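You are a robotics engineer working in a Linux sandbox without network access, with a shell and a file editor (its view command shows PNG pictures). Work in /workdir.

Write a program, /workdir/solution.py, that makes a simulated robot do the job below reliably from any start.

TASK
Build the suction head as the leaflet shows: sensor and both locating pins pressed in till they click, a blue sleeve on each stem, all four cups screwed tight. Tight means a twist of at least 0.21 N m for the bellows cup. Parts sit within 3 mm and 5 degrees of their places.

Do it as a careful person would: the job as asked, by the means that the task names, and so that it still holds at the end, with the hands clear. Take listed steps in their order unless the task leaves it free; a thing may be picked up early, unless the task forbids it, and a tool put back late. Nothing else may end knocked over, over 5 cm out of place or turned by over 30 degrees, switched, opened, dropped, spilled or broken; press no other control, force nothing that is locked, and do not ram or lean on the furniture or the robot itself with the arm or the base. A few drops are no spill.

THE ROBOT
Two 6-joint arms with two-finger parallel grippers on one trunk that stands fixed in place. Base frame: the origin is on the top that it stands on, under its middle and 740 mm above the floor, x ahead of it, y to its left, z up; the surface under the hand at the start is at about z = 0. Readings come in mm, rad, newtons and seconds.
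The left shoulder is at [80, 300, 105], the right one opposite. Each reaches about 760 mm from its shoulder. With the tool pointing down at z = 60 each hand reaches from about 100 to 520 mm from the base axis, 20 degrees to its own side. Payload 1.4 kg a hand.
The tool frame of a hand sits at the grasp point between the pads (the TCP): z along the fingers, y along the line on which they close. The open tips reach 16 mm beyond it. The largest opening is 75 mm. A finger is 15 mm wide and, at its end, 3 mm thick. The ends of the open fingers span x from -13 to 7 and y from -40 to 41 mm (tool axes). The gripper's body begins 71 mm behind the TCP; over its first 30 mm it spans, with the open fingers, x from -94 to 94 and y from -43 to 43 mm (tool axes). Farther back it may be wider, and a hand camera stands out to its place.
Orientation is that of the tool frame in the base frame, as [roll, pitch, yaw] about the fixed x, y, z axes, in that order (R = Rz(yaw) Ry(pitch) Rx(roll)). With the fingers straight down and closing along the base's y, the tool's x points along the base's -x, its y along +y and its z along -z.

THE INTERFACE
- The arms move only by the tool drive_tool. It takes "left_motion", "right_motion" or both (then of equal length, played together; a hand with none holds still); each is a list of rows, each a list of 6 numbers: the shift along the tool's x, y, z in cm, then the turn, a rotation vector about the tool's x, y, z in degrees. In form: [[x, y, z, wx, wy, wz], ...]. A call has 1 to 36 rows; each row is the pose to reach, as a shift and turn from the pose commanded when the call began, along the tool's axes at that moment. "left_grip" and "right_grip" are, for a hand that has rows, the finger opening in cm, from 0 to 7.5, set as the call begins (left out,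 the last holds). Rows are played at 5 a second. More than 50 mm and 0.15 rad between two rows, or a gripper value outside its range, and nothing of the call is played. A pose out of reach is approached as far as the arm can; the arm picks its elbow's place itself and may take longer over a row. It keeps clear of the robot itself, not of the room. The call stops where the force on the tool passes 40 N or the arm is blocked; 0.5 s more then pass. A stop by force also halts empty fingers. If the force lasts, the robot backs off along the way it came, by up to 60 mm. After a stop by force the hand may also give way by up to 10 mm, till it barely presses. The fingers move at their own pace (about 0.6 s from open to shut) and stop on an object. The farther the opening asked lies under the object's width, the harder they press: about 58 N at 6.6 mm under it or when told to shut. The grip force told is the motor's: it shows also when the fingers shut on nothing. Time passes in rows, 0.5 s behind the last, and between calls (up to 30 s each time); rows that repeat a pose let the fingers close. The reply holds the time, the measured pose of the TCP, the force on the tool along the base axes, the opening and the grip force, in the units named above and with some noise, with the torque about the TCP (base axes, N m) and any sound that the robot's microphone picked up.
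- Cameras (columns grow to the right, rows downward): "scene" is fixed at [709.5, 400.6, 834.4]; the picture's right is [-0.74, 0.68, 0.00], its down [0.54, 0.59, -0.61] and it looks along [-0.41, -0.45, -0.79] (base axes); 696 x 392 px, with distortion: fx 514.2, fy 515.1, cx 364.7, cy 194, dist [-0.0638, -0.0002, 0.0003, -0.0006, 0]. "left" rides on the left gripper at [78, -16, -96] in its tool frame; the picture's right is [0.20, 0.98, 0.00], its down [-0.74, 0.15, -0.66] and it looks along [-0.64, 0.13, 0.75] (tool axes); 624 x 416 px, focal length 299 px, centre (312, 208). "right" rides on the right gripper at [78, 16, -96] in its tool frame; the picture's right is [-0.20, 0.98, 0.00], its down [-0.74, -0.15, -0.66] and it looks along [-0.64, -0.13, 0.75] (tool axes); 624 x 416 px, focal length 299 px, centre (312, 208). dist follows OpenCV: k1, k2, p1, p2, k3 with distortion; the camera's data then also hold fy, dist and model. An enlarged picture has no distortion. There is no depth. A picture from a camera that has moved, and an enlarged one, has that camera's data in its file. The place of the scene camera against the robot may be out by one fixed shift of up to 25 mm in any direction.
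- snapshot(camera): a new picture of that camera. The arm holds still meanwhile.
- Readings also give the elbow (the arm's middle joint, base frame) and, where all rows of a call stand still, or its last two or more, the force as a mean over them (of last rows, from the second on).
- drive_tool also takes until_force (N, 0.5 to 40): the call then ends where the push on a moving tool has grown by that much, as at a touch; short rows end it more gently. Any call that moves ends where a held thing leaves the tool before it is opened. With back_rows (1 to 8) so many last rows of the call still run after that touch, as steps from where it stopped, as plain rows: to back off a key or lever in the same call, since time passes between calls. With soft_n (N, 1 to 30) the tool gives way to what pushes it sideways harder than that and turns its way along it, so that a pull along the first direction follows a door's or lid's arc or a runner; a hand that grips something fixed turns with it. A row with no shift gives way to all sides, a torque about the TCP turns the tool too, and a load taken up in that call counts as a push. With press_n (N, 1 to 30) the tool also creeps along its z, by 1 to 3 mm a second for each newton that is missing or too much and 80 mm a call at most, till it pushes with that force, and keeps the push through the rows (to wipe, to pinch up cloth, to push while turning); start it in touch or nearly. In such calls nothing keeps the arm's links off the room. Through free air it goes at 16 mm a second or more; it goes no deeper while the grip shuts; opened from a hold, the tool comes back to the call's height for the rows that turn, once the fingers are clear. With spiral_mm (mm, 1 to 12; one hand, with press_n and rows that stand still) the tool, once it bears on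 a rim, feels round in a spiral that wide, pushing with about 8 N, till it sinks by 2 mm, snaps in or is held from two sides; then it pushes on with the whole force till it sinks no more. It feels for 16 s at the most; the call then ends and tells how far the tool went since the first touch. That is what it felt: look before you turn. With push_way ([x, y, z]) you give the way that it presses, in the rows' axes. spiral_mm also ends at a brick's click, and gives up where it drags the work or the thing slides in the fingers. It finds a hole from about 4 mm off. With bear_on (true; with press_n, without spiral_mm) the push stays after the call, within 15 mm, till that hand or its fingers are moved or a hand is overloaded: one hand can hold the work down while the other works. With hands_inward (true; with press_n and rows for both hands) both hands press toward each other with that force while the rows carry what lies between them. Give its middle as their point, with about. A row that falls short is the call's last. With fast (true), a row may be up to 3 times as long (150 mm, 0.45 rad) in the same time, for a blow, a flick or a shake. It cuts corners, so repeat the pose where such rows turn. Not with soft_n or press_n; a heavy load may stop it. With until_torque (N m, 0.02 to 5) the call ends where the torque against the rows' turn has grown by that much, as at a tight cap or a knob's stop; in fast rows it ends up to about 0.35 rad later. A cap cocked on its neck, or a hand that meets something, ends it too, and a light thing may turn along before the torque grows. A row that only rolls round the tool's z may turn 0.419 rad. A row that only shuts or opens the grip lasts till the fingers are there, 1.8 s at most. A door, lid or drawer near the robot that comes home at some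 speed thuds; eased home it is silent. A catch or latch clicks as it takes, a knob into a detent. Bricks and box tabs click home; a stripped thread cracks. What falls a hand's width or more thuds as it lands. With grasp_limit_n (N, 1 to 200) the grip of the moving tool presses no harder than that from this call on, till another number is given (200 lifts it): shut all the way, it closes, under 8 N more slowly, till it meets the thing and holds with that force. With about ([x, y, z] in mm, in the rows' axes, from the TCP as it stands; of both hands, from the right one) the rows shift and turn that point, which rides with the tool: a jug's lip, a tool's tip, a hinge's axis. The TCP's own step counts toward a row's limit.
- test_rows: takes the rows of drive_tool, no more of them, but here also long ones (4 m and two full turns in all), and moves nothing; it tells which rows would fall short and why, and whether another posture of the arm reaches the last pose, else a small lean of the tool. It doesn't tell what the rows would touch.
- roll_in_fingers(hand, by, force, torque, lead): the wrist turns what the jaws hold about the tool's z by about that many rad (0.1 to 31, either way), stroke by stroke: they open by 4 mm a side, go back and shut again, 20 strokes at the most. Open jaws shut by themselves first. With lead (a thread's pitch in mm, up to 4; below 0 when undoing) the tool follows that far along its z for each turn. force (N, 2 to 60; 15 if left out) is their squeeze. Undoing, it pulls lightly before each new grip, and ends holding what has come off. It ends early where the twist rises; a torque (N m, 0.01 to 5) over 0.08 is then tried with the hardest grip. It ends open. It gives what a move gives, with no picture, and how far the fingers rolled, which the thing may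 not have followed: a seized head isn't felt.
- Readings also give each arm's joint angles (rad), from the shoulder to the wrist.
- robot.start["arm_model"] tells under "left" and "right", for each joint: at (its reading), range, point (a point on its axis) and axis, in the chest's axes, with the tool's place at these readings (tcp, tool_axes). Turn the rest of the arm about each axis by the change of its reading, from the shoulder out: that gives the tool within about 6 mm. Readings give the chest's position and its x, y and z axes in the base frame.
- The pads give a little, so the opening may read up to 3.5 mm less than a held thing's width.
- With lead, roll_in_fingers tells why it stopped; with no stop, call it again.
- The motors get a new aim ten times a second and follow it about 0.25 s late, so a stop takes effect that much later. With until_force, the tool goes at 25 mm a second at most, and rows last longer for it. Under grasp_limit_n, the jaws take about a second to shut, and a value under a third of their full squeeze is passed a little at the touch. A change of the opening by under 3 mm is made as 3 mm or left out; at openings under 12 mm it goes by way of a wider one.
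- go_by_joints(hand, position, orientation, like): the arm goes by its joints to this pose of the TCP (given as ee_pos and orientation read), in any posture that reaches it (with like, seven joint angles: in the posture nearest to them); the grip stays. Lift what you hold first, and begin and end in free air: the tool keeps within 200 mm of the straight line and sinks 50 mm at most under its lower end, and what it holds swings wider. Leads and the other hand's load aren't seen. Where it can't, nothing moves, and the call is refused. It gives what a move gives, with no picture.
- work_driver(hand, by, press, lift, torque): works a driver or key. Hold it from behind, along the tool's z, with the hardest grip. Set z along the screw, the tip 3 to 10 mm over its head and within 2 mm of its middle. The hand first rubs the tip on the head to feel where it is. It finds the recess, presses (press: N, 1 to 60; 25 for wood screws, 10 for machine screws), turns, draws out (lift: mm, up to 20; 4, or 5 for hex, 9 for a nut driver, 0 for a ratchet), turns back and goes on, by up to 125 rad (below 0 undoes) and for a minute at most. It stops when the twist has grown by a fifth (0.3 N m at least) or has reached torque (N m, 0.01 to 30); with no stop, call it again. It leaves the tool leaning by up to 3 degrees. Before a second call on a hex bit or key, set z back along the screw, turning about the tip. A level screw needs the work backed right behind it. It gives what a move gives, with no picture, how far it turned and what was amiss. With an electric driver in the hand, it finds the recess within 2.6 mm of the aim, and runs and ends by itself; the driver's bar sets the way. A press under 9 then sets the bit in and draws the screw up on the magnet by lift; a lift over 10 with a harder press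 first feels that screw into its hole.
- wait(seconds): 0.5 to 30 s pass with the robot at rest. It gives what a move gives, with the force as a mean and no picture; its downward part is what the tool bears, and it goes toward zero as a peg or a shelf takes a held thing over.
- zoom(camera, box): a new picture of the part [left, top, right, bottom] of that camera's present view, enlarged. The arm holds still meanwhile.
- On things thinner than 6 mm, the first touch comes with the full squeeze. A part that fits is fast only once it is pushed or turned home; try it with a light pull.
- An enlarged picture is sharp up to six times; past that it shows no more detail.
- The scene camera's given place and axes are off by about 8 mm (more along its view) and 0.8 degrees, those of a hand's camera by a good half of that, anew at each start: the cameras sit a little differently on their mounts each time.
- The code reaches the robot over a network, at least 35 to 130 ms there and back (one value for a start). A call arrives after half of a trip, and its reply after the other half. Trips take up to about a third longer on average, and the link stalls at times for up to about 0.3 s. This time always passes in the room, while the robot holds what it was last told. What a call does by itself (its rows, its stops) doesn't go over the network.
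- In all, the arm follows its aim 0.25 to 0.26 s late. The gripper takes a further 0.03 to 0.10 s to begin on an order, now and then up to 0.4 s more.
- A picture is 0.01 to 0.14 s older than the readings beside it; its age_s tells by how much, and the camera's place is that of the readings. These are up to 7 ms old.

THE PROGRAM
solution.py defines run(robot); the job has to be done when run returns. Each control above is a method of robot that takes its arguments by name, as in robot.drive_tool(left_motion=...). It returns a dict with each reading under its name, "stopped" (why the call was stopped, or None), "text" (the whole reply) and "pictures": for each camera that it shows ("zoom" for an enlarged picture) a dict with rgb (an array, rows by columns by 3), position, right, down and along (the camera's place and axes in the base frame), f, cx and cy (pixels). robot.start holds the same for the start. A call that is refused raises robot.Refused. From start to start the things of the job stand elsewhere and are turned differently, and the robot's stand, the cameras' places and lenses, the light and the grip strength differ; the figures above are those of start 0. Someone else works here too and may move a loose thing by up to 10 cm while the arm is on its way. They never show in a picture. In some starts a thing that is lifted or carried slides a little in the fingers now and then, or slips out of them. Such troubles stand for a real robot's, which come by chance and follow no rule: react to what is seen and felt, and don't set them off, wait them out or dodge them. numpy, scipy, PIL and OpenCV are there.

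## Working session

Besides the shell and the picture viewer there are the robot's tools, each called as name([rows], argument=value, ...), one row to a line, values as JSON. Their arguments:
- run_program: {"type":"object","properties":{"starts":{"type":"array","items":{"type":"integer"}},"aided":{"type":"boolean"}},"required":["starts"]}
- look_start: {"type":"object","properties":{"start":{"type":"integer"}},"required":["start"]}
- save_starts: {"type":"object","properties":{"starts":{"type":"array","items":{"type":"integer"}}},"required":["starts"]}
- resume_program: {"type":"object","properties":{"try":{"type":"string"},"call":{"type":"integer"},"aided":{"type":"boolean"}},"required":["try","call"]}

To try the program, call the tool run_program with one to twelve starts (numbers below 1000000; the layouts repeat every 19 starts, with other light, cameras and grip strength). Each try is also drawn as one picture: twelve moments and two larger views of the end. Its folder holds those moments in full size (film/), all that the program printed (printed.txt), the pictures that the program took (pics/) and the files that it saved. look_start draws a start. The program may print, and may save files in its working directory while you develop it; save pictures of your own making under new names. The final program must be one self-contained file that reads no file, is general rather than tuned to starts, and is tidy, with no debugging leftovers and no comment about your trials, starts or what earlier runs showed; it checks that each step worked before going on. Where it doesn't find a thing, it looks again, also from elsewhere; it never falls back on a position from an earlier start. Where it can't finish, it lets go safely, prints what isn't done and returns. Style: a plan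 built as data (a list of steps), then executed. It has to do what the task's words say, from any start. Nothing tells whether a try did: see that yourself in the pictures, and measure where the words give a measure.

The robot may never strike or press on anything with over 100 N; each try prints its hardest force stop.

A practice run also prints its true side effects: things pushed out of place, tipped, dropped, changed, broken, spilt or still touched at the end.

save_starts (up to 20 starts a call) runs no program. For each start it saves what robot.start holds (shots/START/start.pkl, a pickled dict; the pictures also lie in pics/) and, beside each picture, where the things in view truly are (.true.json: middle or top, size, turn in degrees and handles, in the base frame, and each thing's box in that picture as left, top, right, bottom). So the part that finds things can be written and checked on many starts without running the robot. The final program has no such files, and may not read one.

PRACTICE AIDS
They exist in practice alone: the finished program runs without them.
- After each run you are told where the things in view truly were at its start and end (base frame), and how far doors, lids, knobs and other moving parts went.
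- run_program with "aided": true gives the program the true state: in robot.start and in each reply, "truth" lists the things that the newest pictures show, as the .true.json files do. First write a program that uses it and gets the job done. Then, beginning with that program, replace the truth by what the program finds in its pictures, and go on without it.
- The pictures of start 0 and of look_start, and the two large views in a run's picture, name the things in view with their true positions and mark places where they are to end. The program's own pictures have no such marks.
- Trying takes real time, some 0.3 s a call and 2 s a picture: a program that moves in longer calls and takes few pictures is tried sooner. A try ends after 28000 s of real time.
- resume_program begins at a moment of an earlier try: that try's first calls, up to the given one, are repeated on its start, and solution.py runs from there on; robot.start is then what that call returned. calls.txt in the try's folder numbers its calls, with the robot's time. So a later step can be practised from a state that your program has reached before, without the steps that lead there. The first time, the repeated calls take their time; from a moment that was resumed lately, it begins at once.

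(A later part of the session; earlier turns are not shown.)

```bash
cd /workdir && ls && wc -l src/*.py
```

```text
build.py
cal.py
cal2.py
cal3.py
calls.py
dev.py
devtail.py
dv.py
e1.py
e2.py
e3.py
e4.py
e5.py
ed.py
f1.py
f2.py
f3.py
f4.py
f5.py
f6.py
f7.py
f8.py
fr.py
fr2.py
g1.py
k1.py
kin0.py
l1.py
maps.py
mont.py
p1.py
p2.py
pics
q1.py
q2.py
q3.py
q4.py
q5.py
q6.py
r1.py
r2.py
replay.py
runs
shots
show.py
solution.py
src
src_018
start0
t1.py
t2.py
t3.py
t4.py
t5.py
t6.py
t7.py
v
vis0.py
x1.py
xlib.py
    91 src/a_base.py
   113 src/b_shapes.py
    78 src/c_things.py
   201 src/d_vision.py
   182 src/e_reach.py
   313 src/f_bench.py
   241 src/g_arm.py
   325 src/h_work.py
   325 src/i_job.py
   195 src/j_fit.py
    36 src/k_run.py
  2100 total
```

```bash
cd /workdir && cat src/j_fit.py src/k_run.py
```

```text
# ---------------------------------------------------------------- fitting parts

PITCH = 1.25
TWIST = 0.47
CUP_TRAVEL = 4.0


class Job(Handling):
    """The steps of the work."""

    def measure_at_seat(self, arm, step):
        """The pose of the seat's mouth; what the hand holds is measured afresh in the same pictures."""
        points = apply(self.bench.plate, patch(10, 10, 0, 20) + (*step.seat, 0))
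        views = self.hand_views(arm, arm.box_round(np.vstack([points, apply(arm.tool @ arm.grip, step.kind.shape.hull())])))
        if arm.held and not self.sight_grip(arm, views):
            raise Setback(f"the {step.kind.name} is not made out in the fingers")
        plate = self.sight_plate(arm, views)
        if plate is None:
            raise Setback("the plate is not made out")
        return plate @ pose((*step.seat, step.kind.mouth))

    def go_over_seat(self, arm, step, heading, opening=None):
        position = apply(self.bench.plate, (*step.seat, step.kind.mouth + HOVER))
        self.go(arm, arm.column(pose(position, turn("z", heading)) @ inverse(arm.grip), [25], straight=6)[0], opening)

    def line_up(self, arm, step, offset):
        """Brings the held part to just over its seat, offset along the heading; returns the seat's mouth."""
        cost, heading, _ = self.best_heading(arm, step, arm.grip)
        if cost == np.inf:
            raise Setback(f"the {step.kind.name} cannot be fitted as it is held")
        self.go_over_seat(arm, step, heading)
        for attempt in range(6):
            mouth = shifted(self.measure_at_seat(arm, step), turn("z", heading)[:, 0] * offset)
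            foot = inverse(mouth) @ arm.tool @ arm.grip
            log('  foot', foot[:3, 3], foot[:2, 2] / DEG)  #DEV
            if foot[2, 3] < HOVER + 3 and norm(foot[:2, 3]) < 0.4 + 0.12 * attempt and norm(foot[:2, 2]) < 1.2 * DEG:
                break
            arm.ease_onto(mouth @ flat_pose(0, 0, heading - bearing(mouth[:, 0]), HOVER) @ inverse(arm.grip))
        return mouth

    def enter(self, step):
        """Fetches a part and lowers it until its foot is in the seat; returns the arm and the seat's mouth."""
        arm = self.fetch(step)
        for offset in (0, 0, 1.2, -1.2, 2.4, -2.4):
            mouth = self.line_up(arm, step, offset)
            arm.heard = ""
            self.lower(arm, mouth, 5.0, force=1.0)
            if self.depth(arm, mouth) > 2.5:
                return arm, mouth
            log('missed')  #DEV
            self.withdraw(arm, mouth)
        raise Setback(f"the {step.kind.name} does not enter its seat")

    def withdraw(self, arm, mouth):
        self.lower(arm, mouth, -8.0)
        arm.relax()

    def leave(self, arm, step):
        self.let_go(arm)
        self.bench.built[step.kind, step.seat] = step.kind.home + CUP_TRAVEL * (step.kind is CUPS)
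        self.rise(arm, step.kind.shape.height - step.kind.hold + 12)

    def press_in(self, step):
        """Presses a part into its hole, harder and harder, until it clicks."""
        arm, mouth = self.enter(step)
        for force in (2, 6, 10, 15, 20, 25, 30):
            self.lower(arm, mouth, -step.kind.home, force)
            if "snap" in arm.heard or "click" in arm.heard:
                return self.leave(arm, step)
        self.withdraw(arm, mouth)
        raise Setback(f"the {step.kind.name} does not click")

    def slide_on(self, step):
        """Slides a sleeve down its stem to the plate."""
        arm, mouth = self.enter(step)
        self.lower(arm, mouth, step.kind.mouth - 3)
        for force in (1, 3, 6):
            self.lower(arm, mouth, step.kind.mouth, force)
            if self.depth(arm, mouth) > step.kind.mouth - 1.5:
                return self.leave(arm, step)
        self.withdraw(arm, mouth)
        raise Setback("the sleeve does not go down its stem")

    def start_on_thread(self, step):
        """Sets a cup on its stem and gives it a first turn."""
        arm, mouth = self.enter(step)
        _, heading, span = self.best_heading(arm, step, arm.grip)
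        try:
            self.stroke(arm, mouth, heading - span)
        finally:
            if arm.holds(CUPS):
                self.leave(arm, step)

    def round_stem(self, arm, mouth, heading, depth):
        """The posture in which the hand holds a cup at this heading and depth."""
        return arm.reach(mouth @ flat_pose(0, 0, heading - bearing(mouth[:, 0]), -depth) @ inverse(arm.grip))

    def angle_to(self, arm, heading):
        """How far the hand has to turn inward to get to the heading."""
        return wrapped(bearing((arm.tool @ arm.grip)[:, 0]) - heading - 1.2) + 1.2

    def stroke(self, arm, mouth, last):
        """Turns the cup in until the hand has the last heading; tells whether the twist rose before that."""
        angle, depth = self.angle_to(arm, last), self.depth(arm, mouth)
        path = [self.round_stem(arm, mouth, last + angle - turned, depth + PITCH * turned / (2 * np.pi))
                for turned in np.linspace(0, angle, 2 + int(abs(angle) / 0.16))[1:]]
        try:
            arm.follow(path, push=arm.lead_for(arm.grip[:3, 3], -2 * UP), until_torque=0.35)
        except Stop as stop:
            log('  stop', str(stop)[20:60], self.angle_to(arm, last) / DEG, arm.torque)  #DEV
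            if "torque" not in str(stop):
                raise
            return True
        log('  stroke', angle / DEG, (inverse(mouth) @ arm.tool @ arm.grip)[:3, 3], arm.force, arm.torque, arm.width)  #DEV
        return False

    def snug(self, arm, mouth, last, idle):
        """Turns on in small steps; tells whether the twist got to its mark over the idle one."""
        depth, before = self.depth(arm, mouth), 0.0
        for left in np.arange(self.angle_to(arm, last) - 4 * DEG, -4 * DEG, -4 * DEG)[:8]:
            arm.follow([self.round_stem(arm, mouth, last + left, depth)], push=np.zeros(6))
            twist = arm.torque[2] - idle
            log('  snug', left / DEG, self.angle_to(arm, last) / DEG, twist, arm.force, arm.heard)  #DEV
            if twist > TWIST and before > 0.6 * TWIST:
                return True
            before = twist
        return False

    def tighten(self, step):
        """Screws a started cup home, stroke by stroke, and twists it tight."""
        ways = [(self.best_heading(arm, step, grip_for(CUPS, lean)), arm, lean) for arm in self.arms for lean in LEANS]
        (cost, first, span), arm, lean = min(ways, key=lambda way: way[0][0] + 10 * abs(way[2]) + 4 * (not way[1].sightings))
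        if cost == np.inf:
            raise Setback("no hand can get round the cup")
        if not arm.sightings:
            self.calibrate(arm)
        arm.grip, opening = grip_for(CUPS, lean), CUPS.width + PLAY
        self.go_over_seat(arm, step, first, opening)
        mouth, depth, idle = self.measure_at_seat(arm, step), CUPS.mouth - self.bench.built[CUPS, step.seat], [0.05]
        arm.ease_onto(mouth @ flat_pose(0, 0, first - bearing(mouth[:, 0]), HOVER + 6) @ inverse(arm.grip))
        arm.ease_onto(mouth @ flat_pose(0, 0, first - bearing(mouth[:, 0]), -depth) @ inverse(arm.grip))
        for count in range(int(6 * 2 * np.pi / span)):
            arm.set_fingers(0)
            if not arm.holds(CUPS):
                raise Setback("the fingers did not close on the cup")
            tight = False
            if self.stroke(arm, mouth, first - span):
                tight = self.snug(arm, mouth, first - span, np.clip(np.median(idle), 0, 0.2))
            else:
                idle.append(arm.torque[2])
            turned = span - self.angle_to(arm, first - span)
            depth = min(depth + PITCH * turned / (2 * np.pi), CUPS.mouth - CUPS.home)
            self.bench.built[CUPS, step.seat] = CUPS.mouth - depth
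            arm.relax()
            arm.set_fingers(opening)
            if tight:
                log('tight', round(np.degrees(count * span + turned)), 'lean', round(lean / DEG), 'idle', np.median(idle))  #DEV
                return self.rise(arm, CUP.height)
            arm.follow([self.round_stem(arm, mouth, first - angle, depth) for angle in np.linspace(turned, 0, 12)[1:]])
        raise Setback("the cup does not get tight")

    # -- going on after a setback

    def get_free(self):
        """Opens fingers that hold nothing, and lifts the hand clear."""
        arm = self.busy
        if arm is None:
            return
        if arm.held and not arm.holds(arm.held.kind):
            log('lost', arm.width, arm.heard)  #DEV
            arm.held = None
        if not arm.held and arm.opening == 0:
            arm.relax()
            arm.set_fingers(max(arm.width + PLAY, 30))
        self.rise(arm, 20)

    def carry_out(self, step):
        """Does the step, beginning anew after each setback; the last setback is passed on."""
        for attempts_left in reversed(range(8)):
            try:
                return step.action(self, step)
            except (Setback, self.robot.Refused) as setback:
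                log('SETBACK', step.kind.name, step.seat, setback)  #DEV
                self.get_free()
                if not attempts_left:
                    raise

    def finish(self):
        """Sets down what is still held and takes the hand out of the way."""
        if self.busy is not None:
            if self.busy.held:
                self.set_down(self.busy)
            self.go(self.busy, self.homes[self.busy], OPEN)


# ---------------------------------------------------------------- the plan

@dataclass(frozen=True)
class Step:
    action: object
    kind: Kind
    seat: tuple

    def __str__(self):
        return f"{self.action.__name__.replace('_', ' ')}: {self.kind.name} at {self.seat} on the plate"


PLAN = ([Step(Job.press_in, SENSORS, (0, 0))]
        + [Step(Job.press_in, PINS, (0, y)) for y in (-42, 42)]
        + [Step(Job.slide_on, SLEEVES, seat) for seat in STEM_PLACES]
        + [Step(action, CUPS, seat) for seat in STEM_PLACES for action in (Job.start_on_thread, Job.tighten)])


def run(robot):
    job, undone = Job(robot), list(PLAN)
    try:
        job.get_ready()
        log('plate', job.bench.plate[:3, 3], bearing(job.bench.plate[:, 0]) / DEG, len(job.bench.parts))  #DEV
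        while undone:
            job.carry_out(undone[0])
            undone.pop(0)
    except (Setback, robot.Refused) as setback:
        print(f"Stopped: {setback}. Not done:", *undone, sep="\n  ")
    try:
        job.finish()
    except (Setback, robot.Refused) as setback:
        print(f"The hands could not be cleared: {setback}.")
    if not undone:
        print("The suction head is built.")
```

```bash
cd /workdir && cat src/a_base.py src/b_shapes.py src/c_things.py src/d_vision.py
```

```text
"""Builds the suction head: sensor, two locating pins, four sleeves, four cups.

Lengths are in mm and angles in rad. A pose is a 4 x 4 matrix. Every part is found with the
scene camera, measured with the hand camera before the grip and again in the fingers, and
lined up with the plate as the same camera sees it.
"""
import functools
import itertools
import re
from contextlib import suppress
from dataclasses import dataclass

import cv2
import numpy as np
from scipy.sparse.csgraph import dijkstra
from scipy.spatial.transform import Rotation

UP = np.array([0.0, 0.0, 1.0])
DEG = np.pi / 180


class Setback(Exception):
    """An attempt that did not work; it may be made again."""


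class Stop(Setback):
    """A move that ended before its last row."""


# ---------------------------------------------------------------- poses

def turn(axis, angle):
    """Rotation matrix about the x, y or z axis."""
    c, s = np.cos(angle), np.sin(angle)
    return np.array({"x": [[1, 0, 0], [0, c, -s], [0, s, c]],
                     "y": [[c, 0, s], [0, 1, 0], [-s, 0, c]],
                     "z": [[c, -s, 0], [s, c, 0], [0, 0, 1]]}[axis])


def pose(position=(0, 0, 0), axes=None):
    matrix = np.eye(4)
    matrix[:3, 3] = position
    if axes is not None:
        matrix[:3, :3] = axes
    return matrix


def small_pose(six):
    """Pose from a shift and a rotation vector."""
    return pose(six[:3], cv2.Rodrigues(np.array(six[3:], float))[0])


def six_of(matrix):
    return np.r_[matrix[:3, 3], Rotation.from_matrix(matrix[:3, :3]).as_rotvec()]


def inverse(matrix):
    return pose(-matrix[:3, :3].T @ matrix[:3, 3], matrix[:3, :3].T)


def apply(matrix, points):
    return np.asarray(points, float) @ matrix[:3, :3].T + matrix[:3, 3]


def shifted(matrix, offset):
    return pose(matrix[:3, 3] + offset, matrix[:3, :3])


def flat_pose(x, y, yaw=0.0, z=0.0):
    return pose((x, y, z), turn("z", yaw))


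def bearing(vector):
    return np.arctan2(vector[1], vector[0])


def norm(vector):
    return np.linalg.norm(vector, axis=-1)


def unit(vector):
    return vector / np.maximum(norm(vector), 1e-9)[..., None]


def wrapped(angle):
    return (angle + np.pi) % (2 * np.pi) - np.pi


def jacobian(function, x, step=1e-4):
    value = function(x)
    return value, np.stack([(function(x + step * e) - value) / step for e in np.eye(len(x))], -1)


# ---------------------------------------------------------------- shapes

def ring(radius, height, spacing, centre=(0, 0)):
    """Points and tangents of a level circle."""
    count = max(12, int(2 * np.pi * radius / spacing))
    angle = np.arange(count) * 2 * np.pi / count
    c, s = np.cos(angle), np.sin(angle)
    return (np.c_[centre[0] + radius * c, centre[1] + radius * s, np.full(count, height)],
            np.c_[-s, c, np.zeros(count)])


def line(start, end, spacing):
    """Points and tangents of a straight edge."""
    start, end = np.asarray(start, float), np.asarray(end, float)
    count = max(2, int(norm(end - start) / spacing))
    share = (np.arange(count)[:, None] + 0.5) / count
    return start + share * (end - start), np.tile(unit(end - start), (count, 1))


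def joined(edges):
    return np.vstack([e[0] for e in edges]), np.vstack([e[1] for e in edges])


class Turned:
    """A turned part: its outline is (radius, height) pairs from the foot upward."""

    def __init__(self, outline, rings, flanks):
        self.outline = np.array(outline, float)
        self.rings, self.flanks = rings, flanks
        self.radius, self.height = self.outline.max(0)

    def edges(self, eye, spacing=1.5):
        """The rims and flanks that show from the eye, in the part's own frame."""
        found = [ring(r, h, spacing) for r, h in self.rings]
        for index in self.flanks:
            (r0, h0), (r1, h1) = self.outline[index:index + 2]
            cosine = (r0 + (r1 - r0) / (h1 - h0) * (eye[2] - h0)) / max(norm(eye[:2]), 1e-6)
            for side in (-1, 1) if abs(cosine) < 1 else ():
                out = turn("z", bearing(eye) + side * np.arccos(cosine))[:, 0]
                found.append(line(out * r0 + UP * h0, out * r1 + UP * h1, spacing))
        points, tangents = joined(found)
        shown = ~self.hides(points, eye, -0.12)
        return points[shown], tangents[shown]

    def hides(self, points, eye, margin):
        """Which points the part, grown by the margin, covers as seen from the eye."""
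        rays = unit(eye - points)
        middle = np.sum((UP * self.height / 2 - points) * rays, 1)
        span = np.hypot(self.radius, self.height / 2) + margin
        hidden = norm(points + middle[:, None] * rays - UP * self.height / 2) < span
        along = np.maximum(middle[hidden, None] + np.linspace(-span, span, 64), 0.6)
        walk = points[hidden, None] + along[..., None] * rays[hidden, None]
        level = walk[..., 2]
        wall = np.interp(level, self.outline[:, 1], self.outline[:, 0]) + margin
        inside = (norm(walk[..., :2]) < wall) & (level > -margin) & (level < self.height + margin)
        hidden[hidden] = inside.any(1)
        return hidden

    def hull(self, low=0.0, high=99.0):
        """Points on the surface between two heights."""
        return np.vstack([ring(r, h, 3)[0] for r, h in self.outline if low <= h <= high])


class Slab:
    """A flat block with holes; its frame lies in the middle of its top."""

    def __init__(self, half_length, half_width, thickness, holes):
        self.half = np.array([half_length, half_width])
        self.thickness, self.holes = thickness, holes
        self.corners = np.array([(1, 1, 0), (-1, 1, 0), (-1, -1, 0), (1, -1, 0)]) * [*self.half, 0]

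    def edges(self, eye, spacing=3.0):
        found = [ring(radius, 0, spacing / 2, centre) for centre, radius in self.holes]
        for start, end in zip(self.corners, np.roll(self.corners, -1, 0)):
            outside = (eye - start) @ unit(np.cross(end - start, UP))
            face = outside * self.thickness / eye[2]
            if face > 0:
                found.append(line(start - UP * self.thickness, end - UP * self.thickness, spacing))
            if face <= 0 or face > 2.5:
                found.append(line(start, end, spacing))
        return joined(found)

    def hides(self, points, eye, margin):
        rays = eye - points
        low, high = np.r_[-self.half, -self.thickness] - margin, np.r_[self.half, 0] + margin
        with np.errstate(divide="ignore", invalid="ignore"):
            a, b = (low - points) / rays, (high - points) / rays
        return np.maximum(np.minimum(a, b).max(1), 0) < np.maximum(a, b).min(1)

    def hull(self):
        return np.vstack([self.corners, self.corners - UP * self.thickness])


class Group:
    """Shapes at fixed poses in one frame; they hide each other, as do the screens."""

    def __init__(self, members, screens=()):
        self.members, self.screens = list(members), list(screens)

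    def edges(self, eye):
        found = []
        for index, (shape, place) in enumerate(self.members):
            points, tangents = shape.edges(apply(inverse(place), eye))
            points, tangents = apply(place, points), tangents @ place[:3, :3].T
            others = [m for k, m in enumerate(self.members) if k != index and isinstance(m[0], Turned)]
            for other, at in others + self.screens:
                back = inverse(at)
                shown = ~other.hides(apply(back, points), apply(back, eye), 0.8)
                points, tangents = points[shown], tangents[shown]
            found.append((points, tangents))
        return joined(found)


# ---------------------------------------------------------------- the things of the job

SLEEVE = Turned([(10.5, 0), (10.5, 22)], rings=[(10.5, 0), (10.5, 22), (4.5, 22)], flanks=[0])
SENSOR = Turned([(8, 0), (9, 1), (9, 11.99), (12, 12), (12, 49.5), (10.6, 49.51), (10.6, 55), (9.5, 56)],
                rings=[(9, 1), (12, 12), (12, 49.5), (10.6, 55)], flanks=[1, 3])
PIN = Turned([(4.5, 0), (6, 2), (6, 11.99), (9, 12), (9, 42), (3, 58)],
             rings=[(6, 2), (9, 12), (3, 58)], flanks=[1, 3, 4])
CUP = Turned([(15.9, 0), (15.9, 14.2), (9, 14.21), (12.9, 17.9), (9, 22), (12.9, 26), (9, 30), (14.8, 36.6),
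              (14.8, 37.4)], rings=[(15.9, 0), (15.9, 14.2), (12.9, 17.9), (12.9, 26), (14.8, 37.1)], flanks=[0])
STEM = Turned([(3.95, 0), (3.95, 29.4), (3.3, 30)], rings=[(3.95, 0), (3.3, 30)], flanks=[0])
PLATE_TOP = 58.0
STEM_PLACES = [(x, y) for x in (-68, 68) for y in (-36, 36)]
PLATE = Slab(92, 58, 15.3, [((0, 0), 9.3), ((0, -42), 6.3), ((0, 42), 6.3)])
PLATE_BLOCK = Slab(91, 57, 19, [])
FLANGE = Turned([(50, 0), (50, 10), (36, 10.01), (36, 39)], rings=[], flanks=[])
FITTING = np.array([(x, y, z) for x in (90, 116) for y in (-8, 8) for z in (-16, 0)], float)
HOLDER_TOP, HOLDER_DEPTH = 20.0, 12.0
HOLDER = Slab(80, 28, 20, [((0, 0), 9.3), ((-55, 0), 6.3), ((55, 0), 6.3)])
HOLDER_SLOTS = [-55.0, 0.0, 55.0]
BOARD = pose((0, -96.5, 0), turn("x", np.arctan2(265, 134.5)))
BOARD_HEIGHT = 297
DRAWINGS = [(-147, 198, 80, 34, 1.0), (-49, 198, 80, 34, 0.5), (49, 198, 80, 34, 0.5), (148, 198, 80, 34, 0.5),
            (-148, 42, 70, 30, 0.3), (-25, 55, 100, 40, 0.7), (121, 66, 126, 83, 1.0)]
LEAFLET_FACES = [((1, 0, 0), 210), ((-1, 0, 0), 210), ((0, -0.892, 0.452), 86), ((0, 0.976, 0.217), 94), (UP, 265)]
LEAFLET_CORNERS = np.array([(x, y, z) for x in (-210, 210) for y, z in ((-96.5, 0), (38, 265), (96.5, 0))])
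MAST = np.array([(*point, 30) for point in np.linspace((0, 0, 70), (-148, 0, 555), 14)] + [(0, 0, 25, 48)])


@dataclass(frozen=True)
class Kind:
    """A kind of part. Its foot meets its seat at the height mouth over the plate and ends at home."""
    name: str
    shape: Turned
    width: float
    hold: float
    mouth: float
    home: float

    def resting(self, spot, heading=0.0, tip=0.0):
        """The pose of such a part that rests with its middle over the spot, tipped toward the heading."""
        axes, (radii, heights) = turn("z", heading) @ turn("y", tip), self.shape.outline.T
        lowest = (heights * np.cos(tip) - radii * abs(np.sin(tip))).min()
        return pose(spot - axes[:, 2] * (1, 1, 0) * self.shape.height / 2 - UP * lowest, axes)


SENSORS = Kind("sensor", SENSOR, width=24, hold=28, mouth=0, home=-12)
PINS = Kind("locating pin", PIN, width=18, hold=27, mouth=0, home=-12)
SLEEVES = Kind("sleeve", SLEEVE, width=21, hold=11, mouth=30, home=0)
CUPS = Kind("cup", CUP, width=31, hold=8, mouth=30, home=22)


class Fingers:
    """The two fingers at an opening, in the tool's frame."""

    TIP = 16.0

    def __init__(self, opening):
        self.opening = opening

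    def corner(self, side, x, outward, z):
        return np.array([x, side * (self.opening / 2 + outward), z])

    def edges(self, eye):
        outer = [(7, 2.5, 14), (7, 7.0, -12.1), (7, 18.4, -40)]
        inner = [(7, 2.5, 14), (7, 0, 16), (-4.8, 0, 16), (-16.8, 0, 2.6), (-43.2, 0, -35)]
        return joined([line(self.corner(side, *a), self.corner(side, *b), 1.5)
                       for side in (-1, 1) for path in (outer, inner) for a, b in zip(path, path[1:])])

    def hulls(self):
        """Convex pieces that cover the fingers and the body behind them."""
        tip = [(7, 0, 16), (7, 3, 16), (-5, 0, 16), (-5, 3, 16)]
        waist = [(7, 0, -12), (7, 7, -12), (-28, 0, -12), (-28, 7, -12)]
        root = [(x, outward, z) for x in (8, -60) for outward in (0, 25) for z in (-50, -64)]
        body = [(x, y, z) for x in (10, -94) for y in (-65, 65) for z in (-54, -75)]
        return [np.array([self.corner(side, *p) for p in piece])
                for side in (-1, 1) for piece in (tip + waist, waist + root)] + [np.array(body, float)]


# ---------------------------------------------------------------- pictures

def picture_from(robot, camera, box=None):
    if box is None:
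        return robot.snapshot(camera=camera)["pictures"][camera]
    return robot.zoom(camera=camera, box=box)["pictures"]["zoom"]


class View:
    """One picture with its camera's data. Points are in the camera's frame unless named as room points."""

    def __init__(self, picture):
        self.rgb = np.ascontiguousarray(picture["rgb"][..., :3])
        self.f, self.centre = picture["f"], np.array([picture["cx"], picture["cy"]]) - 0.5
        if picture.get("dist") is not None:
            lens = np.array([[self.f, 0, self.centre[0]],
                             [0, picture.get("fy", self.f), self.centre[1]], [0, 0, 1]])
            ideal = np.array([[self.f, 0, self.centre[0]], [0, self.f, self.centre[1]], [0, 0, 1]])
            self.rgb = cv2.undistort(self.rgb, lens, np.array(picture["dist"], float), None, ideal)
        u, _, v = np.linalg.svd(np.array([picture["right"], picture["down"], picture["along"]]).T)
        self.told = self.camera = pose(picture["position"], u @ v)
        self.size = np.array(self.rgb.shape[1::-1])
        self.smooth = cv2.GaussianBlur(self.rgb.astype(np.float32), (0, 0), 0.9)
        self.slopes = None
        self.blocked = np.zeros(self.rgb.shape[:2], np.uint8)

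    def ratio(self, upper, lower):
        """The logarithm of one colour channel over another."""
        return np.log((self.smooth[..., upper] + 8) / (self.smooth[..., lower] + 8))

    def orange(self):
        return np.clip((self.ratio(0, 2) - 0.35) / 0.5, 0, 1)

    def coarse(self, feature, shrink):
        """A smaller view that shows a feature, 0 to 1, in place of the colours."""
        size = tuple(int(v) for v in self.size // shrink)
        crop = (slice(size[1] * shrink), slice(size[0] * shrink))
        grey = cv2.resize(np.float32(feature[crop]) * 40, size, interpolation=cv2.INTER_AREA)
        cx, cy = (self.centre + 0.5) / shrink
        right, down, along, position = self.told[:3].T
        view = View(dict(rgb=np.dstack([grey] * 3), f=self.f / shrink, cx=cx, cy=cy,
                         right=right, down=down, along=along, position=position))
        view.blocked = cv2.dilate(cv2.resize(self.blocked[crop], size), np.ones((3, 3), np.uint8))
        return view

    def pixels(self, points):
        return points[..., :2] / np.maximum(points[..., 2:], 1.0) * self.f + self.centre

    def local(self, room_points):
        return apply(inverse(self.camera), room_points)

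    def sample(self, image, pixels):
        table = np.ascontiguousarray(pixels, np.float32).reshape(len(pixels), -1, 2)
        found = np.concatenate([cv2.remap(image, table[k:k + 30000], None, cv2.INTER_LINEAR,
                                          borderMode=cv2.BORDER_REPLICATE) for k in range(0, len(table), 30000)])
        return found.reshape(pixels.shape[:-1] + image.shape[2:])

    def read(self, feature, room_points):
        """The feature at the room points; 0 where they are out of view."""
        seen = self.local(room_points)
        pixels = self.pixels(seen)
        inside = ((pixels > 1) & (pixels < self.size - 2)).all(-1) & (seen[..., 2] > 40)
        return self.sample(np.float32(feature), pixels) * inside

    def is_open(self, pixels):
        """Which pixels lie in the picture and not on the robot."""
        inside = ((pixels > 3) & (pixels < self.size - 4)).all(-1)
        cell = np.clip(pixels, 0, self.size - 1).astype(int)
        return inside & (self.blocked[cell[..., 1], cell[..., 0]] == 0)

    def covered_by(self, room_points, grow=0.0):
        """Which pixels the hull of the points covers, grown by some pixels."""
        seen, mask = self.local(room_points), np.zeros_like(self.blocked)
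        if seen[:, 2].max() > 1:
            corners = cv2.convexHull(np.clip(self.pixels(seen) * 16, -2e5, 2e5).astype(np.int32))
            cv2.fillConvexPoly(mask, corners, 1, shift=4)
            cv2.polylines(mask, [corners], True, 1, max(1, int(2 * grow)), shift=4)
        return mask

    def block(self, room_points, grow=2.0):
        self.blocked |= self.covered_by(room_points, grow)

    def box_round(self, room_points, margin=12):
        """The box of the picture that shows these points."""
        pixels = self.pixels(self.local(room_points))
        half = self.size * np.clip(((np.ptp(pixels, axis=0) / 2 + margin) / self.size).max(), 0.1, 0.5)
        middle = np.clip((pixels.min(0) + pixels.max(0)) / 2, half, self.size - half)
        return [int(v) for v in (*(middle - half), *(middle + half))]

    def block_balls(self, balls, grow):
        for centre, radius in zip(self.local(balls[:, :3]), balls[:, 3] + grow):
            pixel = self.pixels(centre)
            if centre[2] > radius and np.abs(pixel).max() < 3000:
                cv2.circle(self.blocked, (int(pixel[0]), int(pixel[1])), int(self.f * radius / centre[2]), 1, -1)

    def outline(self, place, points, tangents):
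        """Pixels and normals of a shape's edges, and which of them can be seen."""
        seen = apply(place, points)
        pixels = self.pixels(seen)
        along = unit(self.pixels(apply(place, points + 0.1 * tangents)) - pixels)
        return pixels, np.c_[-along[:, 1], along[:, 0]], self.is_open(pixels) & (seen[:, 2] > 15)

    def edge_score(self, pixels, normals):
        """How plainly the picture shows edges with these normals at these pixels, 0 to 1."""
        if self.slopes is None:
            soft = cv2.GaussianBlur(self.smooth, (0, 0), 0.9)
            du, dv = (cv2.Sobel(soft, cv2.CV_32F, *order) / 8 for order in ((1, 0), (0, 1)))
            self.slopes = np.dstack([(du * du).sum(2), (du * dv).sum(2), (dv * dv).sum(2)])
        uu, uv, vv = np.moveaxis(self.sample(self.slopes, pixels), -1, 0)
        a, b = normals.T
        across = np.sqrt(np.maximum(a * a * uu + 2 * a * b * uv + b * b * vv, 0))
        along = np.sqrt(np.maximum(uu + vv - across ** 2, 0))
        return np.maximum(across - 1.5 * along, 0) / (across + 2.5)

    def nearest_edges(self, pixels, normals, reach):
        """Offsets along the normals to the colour edges within reach, and their strengths."""
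        steps = np.arange(-reach - 1, reach + 1.01, 0.5)
        across = pixels[:, None] + steps[:, None] * normals[:, None]
        sideways = np.c_[normals[:, 1], -normals[:, 0]][:, None]
        colour = sum(self.sample(self.smooth, across + k * sideways) for k in (-1.2, 0, 1.2)) / 3
        slope, steps = norm(colour[:, 2:] - colour[:, :-2]), steps[1:-1]
        peak = np.zeros(slope.shape, bool)
        peak[:, 1:-1] = (slope[:, 1:-1] >= slope[:, 2:]) & (slope[:, 1:-1] > slope[:, :-2])
        merit = peak * np.sqrt(slope) * np.exp(-0.5 * (steps / (0.7 * reach)) ** 2)
        best, row = np.clip(merit.argmax(1), 1, len(steps) - 2), np.arange(len(pixels))
        before, top, after = slope[row, best - 1], slope[row, best], slope[row, best + 1]
        fine = np.clip(0.25 * (before - after) / np.minimum(before - 2 * top + after, -1e-6), -0.5, 0.5)
        return steps[best] + fine, top * peak[row, best]


@dataclass
class Fit:
    x: np.ndarray
    place: np.ndarray
    share: float
    count: int
    information: np.ndarray


def fit_edges(views, shape, place_of, x, prior, spread, reaches=(5, 3, 2, 1.5), shows=None):
    """Moves a shape until its edges lie on those of the pictures, all taken from one place.

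    place_of(x) is the shape's pose in the camera's frame; x is expected at prior +- spread.
    """
    x, stiffness = np.array(x, float), np.diag(1 / np.square(spread))
    for reach in reaches:
        place = place_of(x)
        points, tangents = shape.edges(inverse(place)[:3, 3])
        if shows is not None:
            shown = shows(apply(place, points))
            points, tangents = points[shown], tangents[shown]
        rows, gaps, strengths = [np.zeros((0, len(x)))], [[]], [[]]
        for view in views:
            pixels, normals, shown = view.outline(place, points, tangents)
            if shown.any():
                gap, strength = view.nearest_edges(pixels[shown], normals[shown], reach)
                slope = jacobian(lambda y: view.pixels(apply(place_of(y), points[shown])), x)[1]
                rows.append(np.einsum("ni,nik->nk", normals[shown], slope))
                gaps.append(gap)
                strengths.append(strength)
        rows, gaps, strengths = np.vstack(rows), np.concatenate(gaps), np.concatenate(strengths)
        trust = strengths ** 2 / (strengths ** 2 + 3.0 ** 2)
        step = np.zeros(len(x))
        for scale in (1.0, 0.6, 0.4, 0.3, 0.3):
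            weight = trust / (1 + ((gaps - rows @ step) / (scale * reach)) ** 2) ** 2 / 0.6 ** 2
            information = rows.T @ (weight[:, None] * rows)
            step = np.linalg.solve(information + stiffness, rows.T @ (weight * gaps) + stiffness @ (prior - x))
        x += step
    met = (np.abs(gaps - rows @ step) < 0.8) & (strengths > 1.5)
    return Fit(x, place_of(x), met.sum() / max(len(met), 1), int(met.sum()), information)


def grid(*spans):
    """All combinations of steps; a span is (half range, step), or 0 for none."""
    steps = [np.arange(-int(s[0] / s[1]), int(s[0] / s[1]) + 1) * s[1] if s else [0.0] for s in spans]
    return np.stack(np.meshgrid(*steps), -1).reshape(-1, len(spans))


def find_edges(views, shape, place_of, prior, spread, trials, reaches=(4, 3, 2, 1.5), shows=None, keep=3):
    """Like fit_edges, but begins at the most promising of many trial offsets from the prior."""
    view, prior, place = views[0], np.array(prior, float), place_of(np.array(prior, float))
    points, tangents = shape.edges(inverse(place)[:3, 3])
    _, normals, shown = view.outline(place, points, tangents)
    if shows is not None:
        shown &= shows(apply(place, points))
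    chosen = np.flatnonzero(shown)[::1 + shown.sum() // 250]
    starts = [prior]
    if len(chosen) > 10:
        pixels, slope = jacobian(lambda x: view.pixels(apply(place_of(x), points[chosen])), prior)
        moved = pixels + np.einsum("nik,tk->tni", slope, trials)
        score = view.edge_score(moved, normals[chosen]).mean(1)
        score -= 0.003 * np.sum((trials / spread) ** 2, 1)
        starts = []
        while len(starts) < keep and score.max() > -1:
            best = score.argmax()
            starts.append(prior + trials[best])
            score[np.abs(moved[:, ::8] - moved[best, ::8]).max((1, 2)) < 4] = -9
    fits = [fit_edges(views, shape, place_of, x, prior, spread, reaches, shows) for x in starts]
    return max(fits, key=lambda f: f.share - 0.003 * np.sum(((f.x - prior) / spread) ** 2))
```

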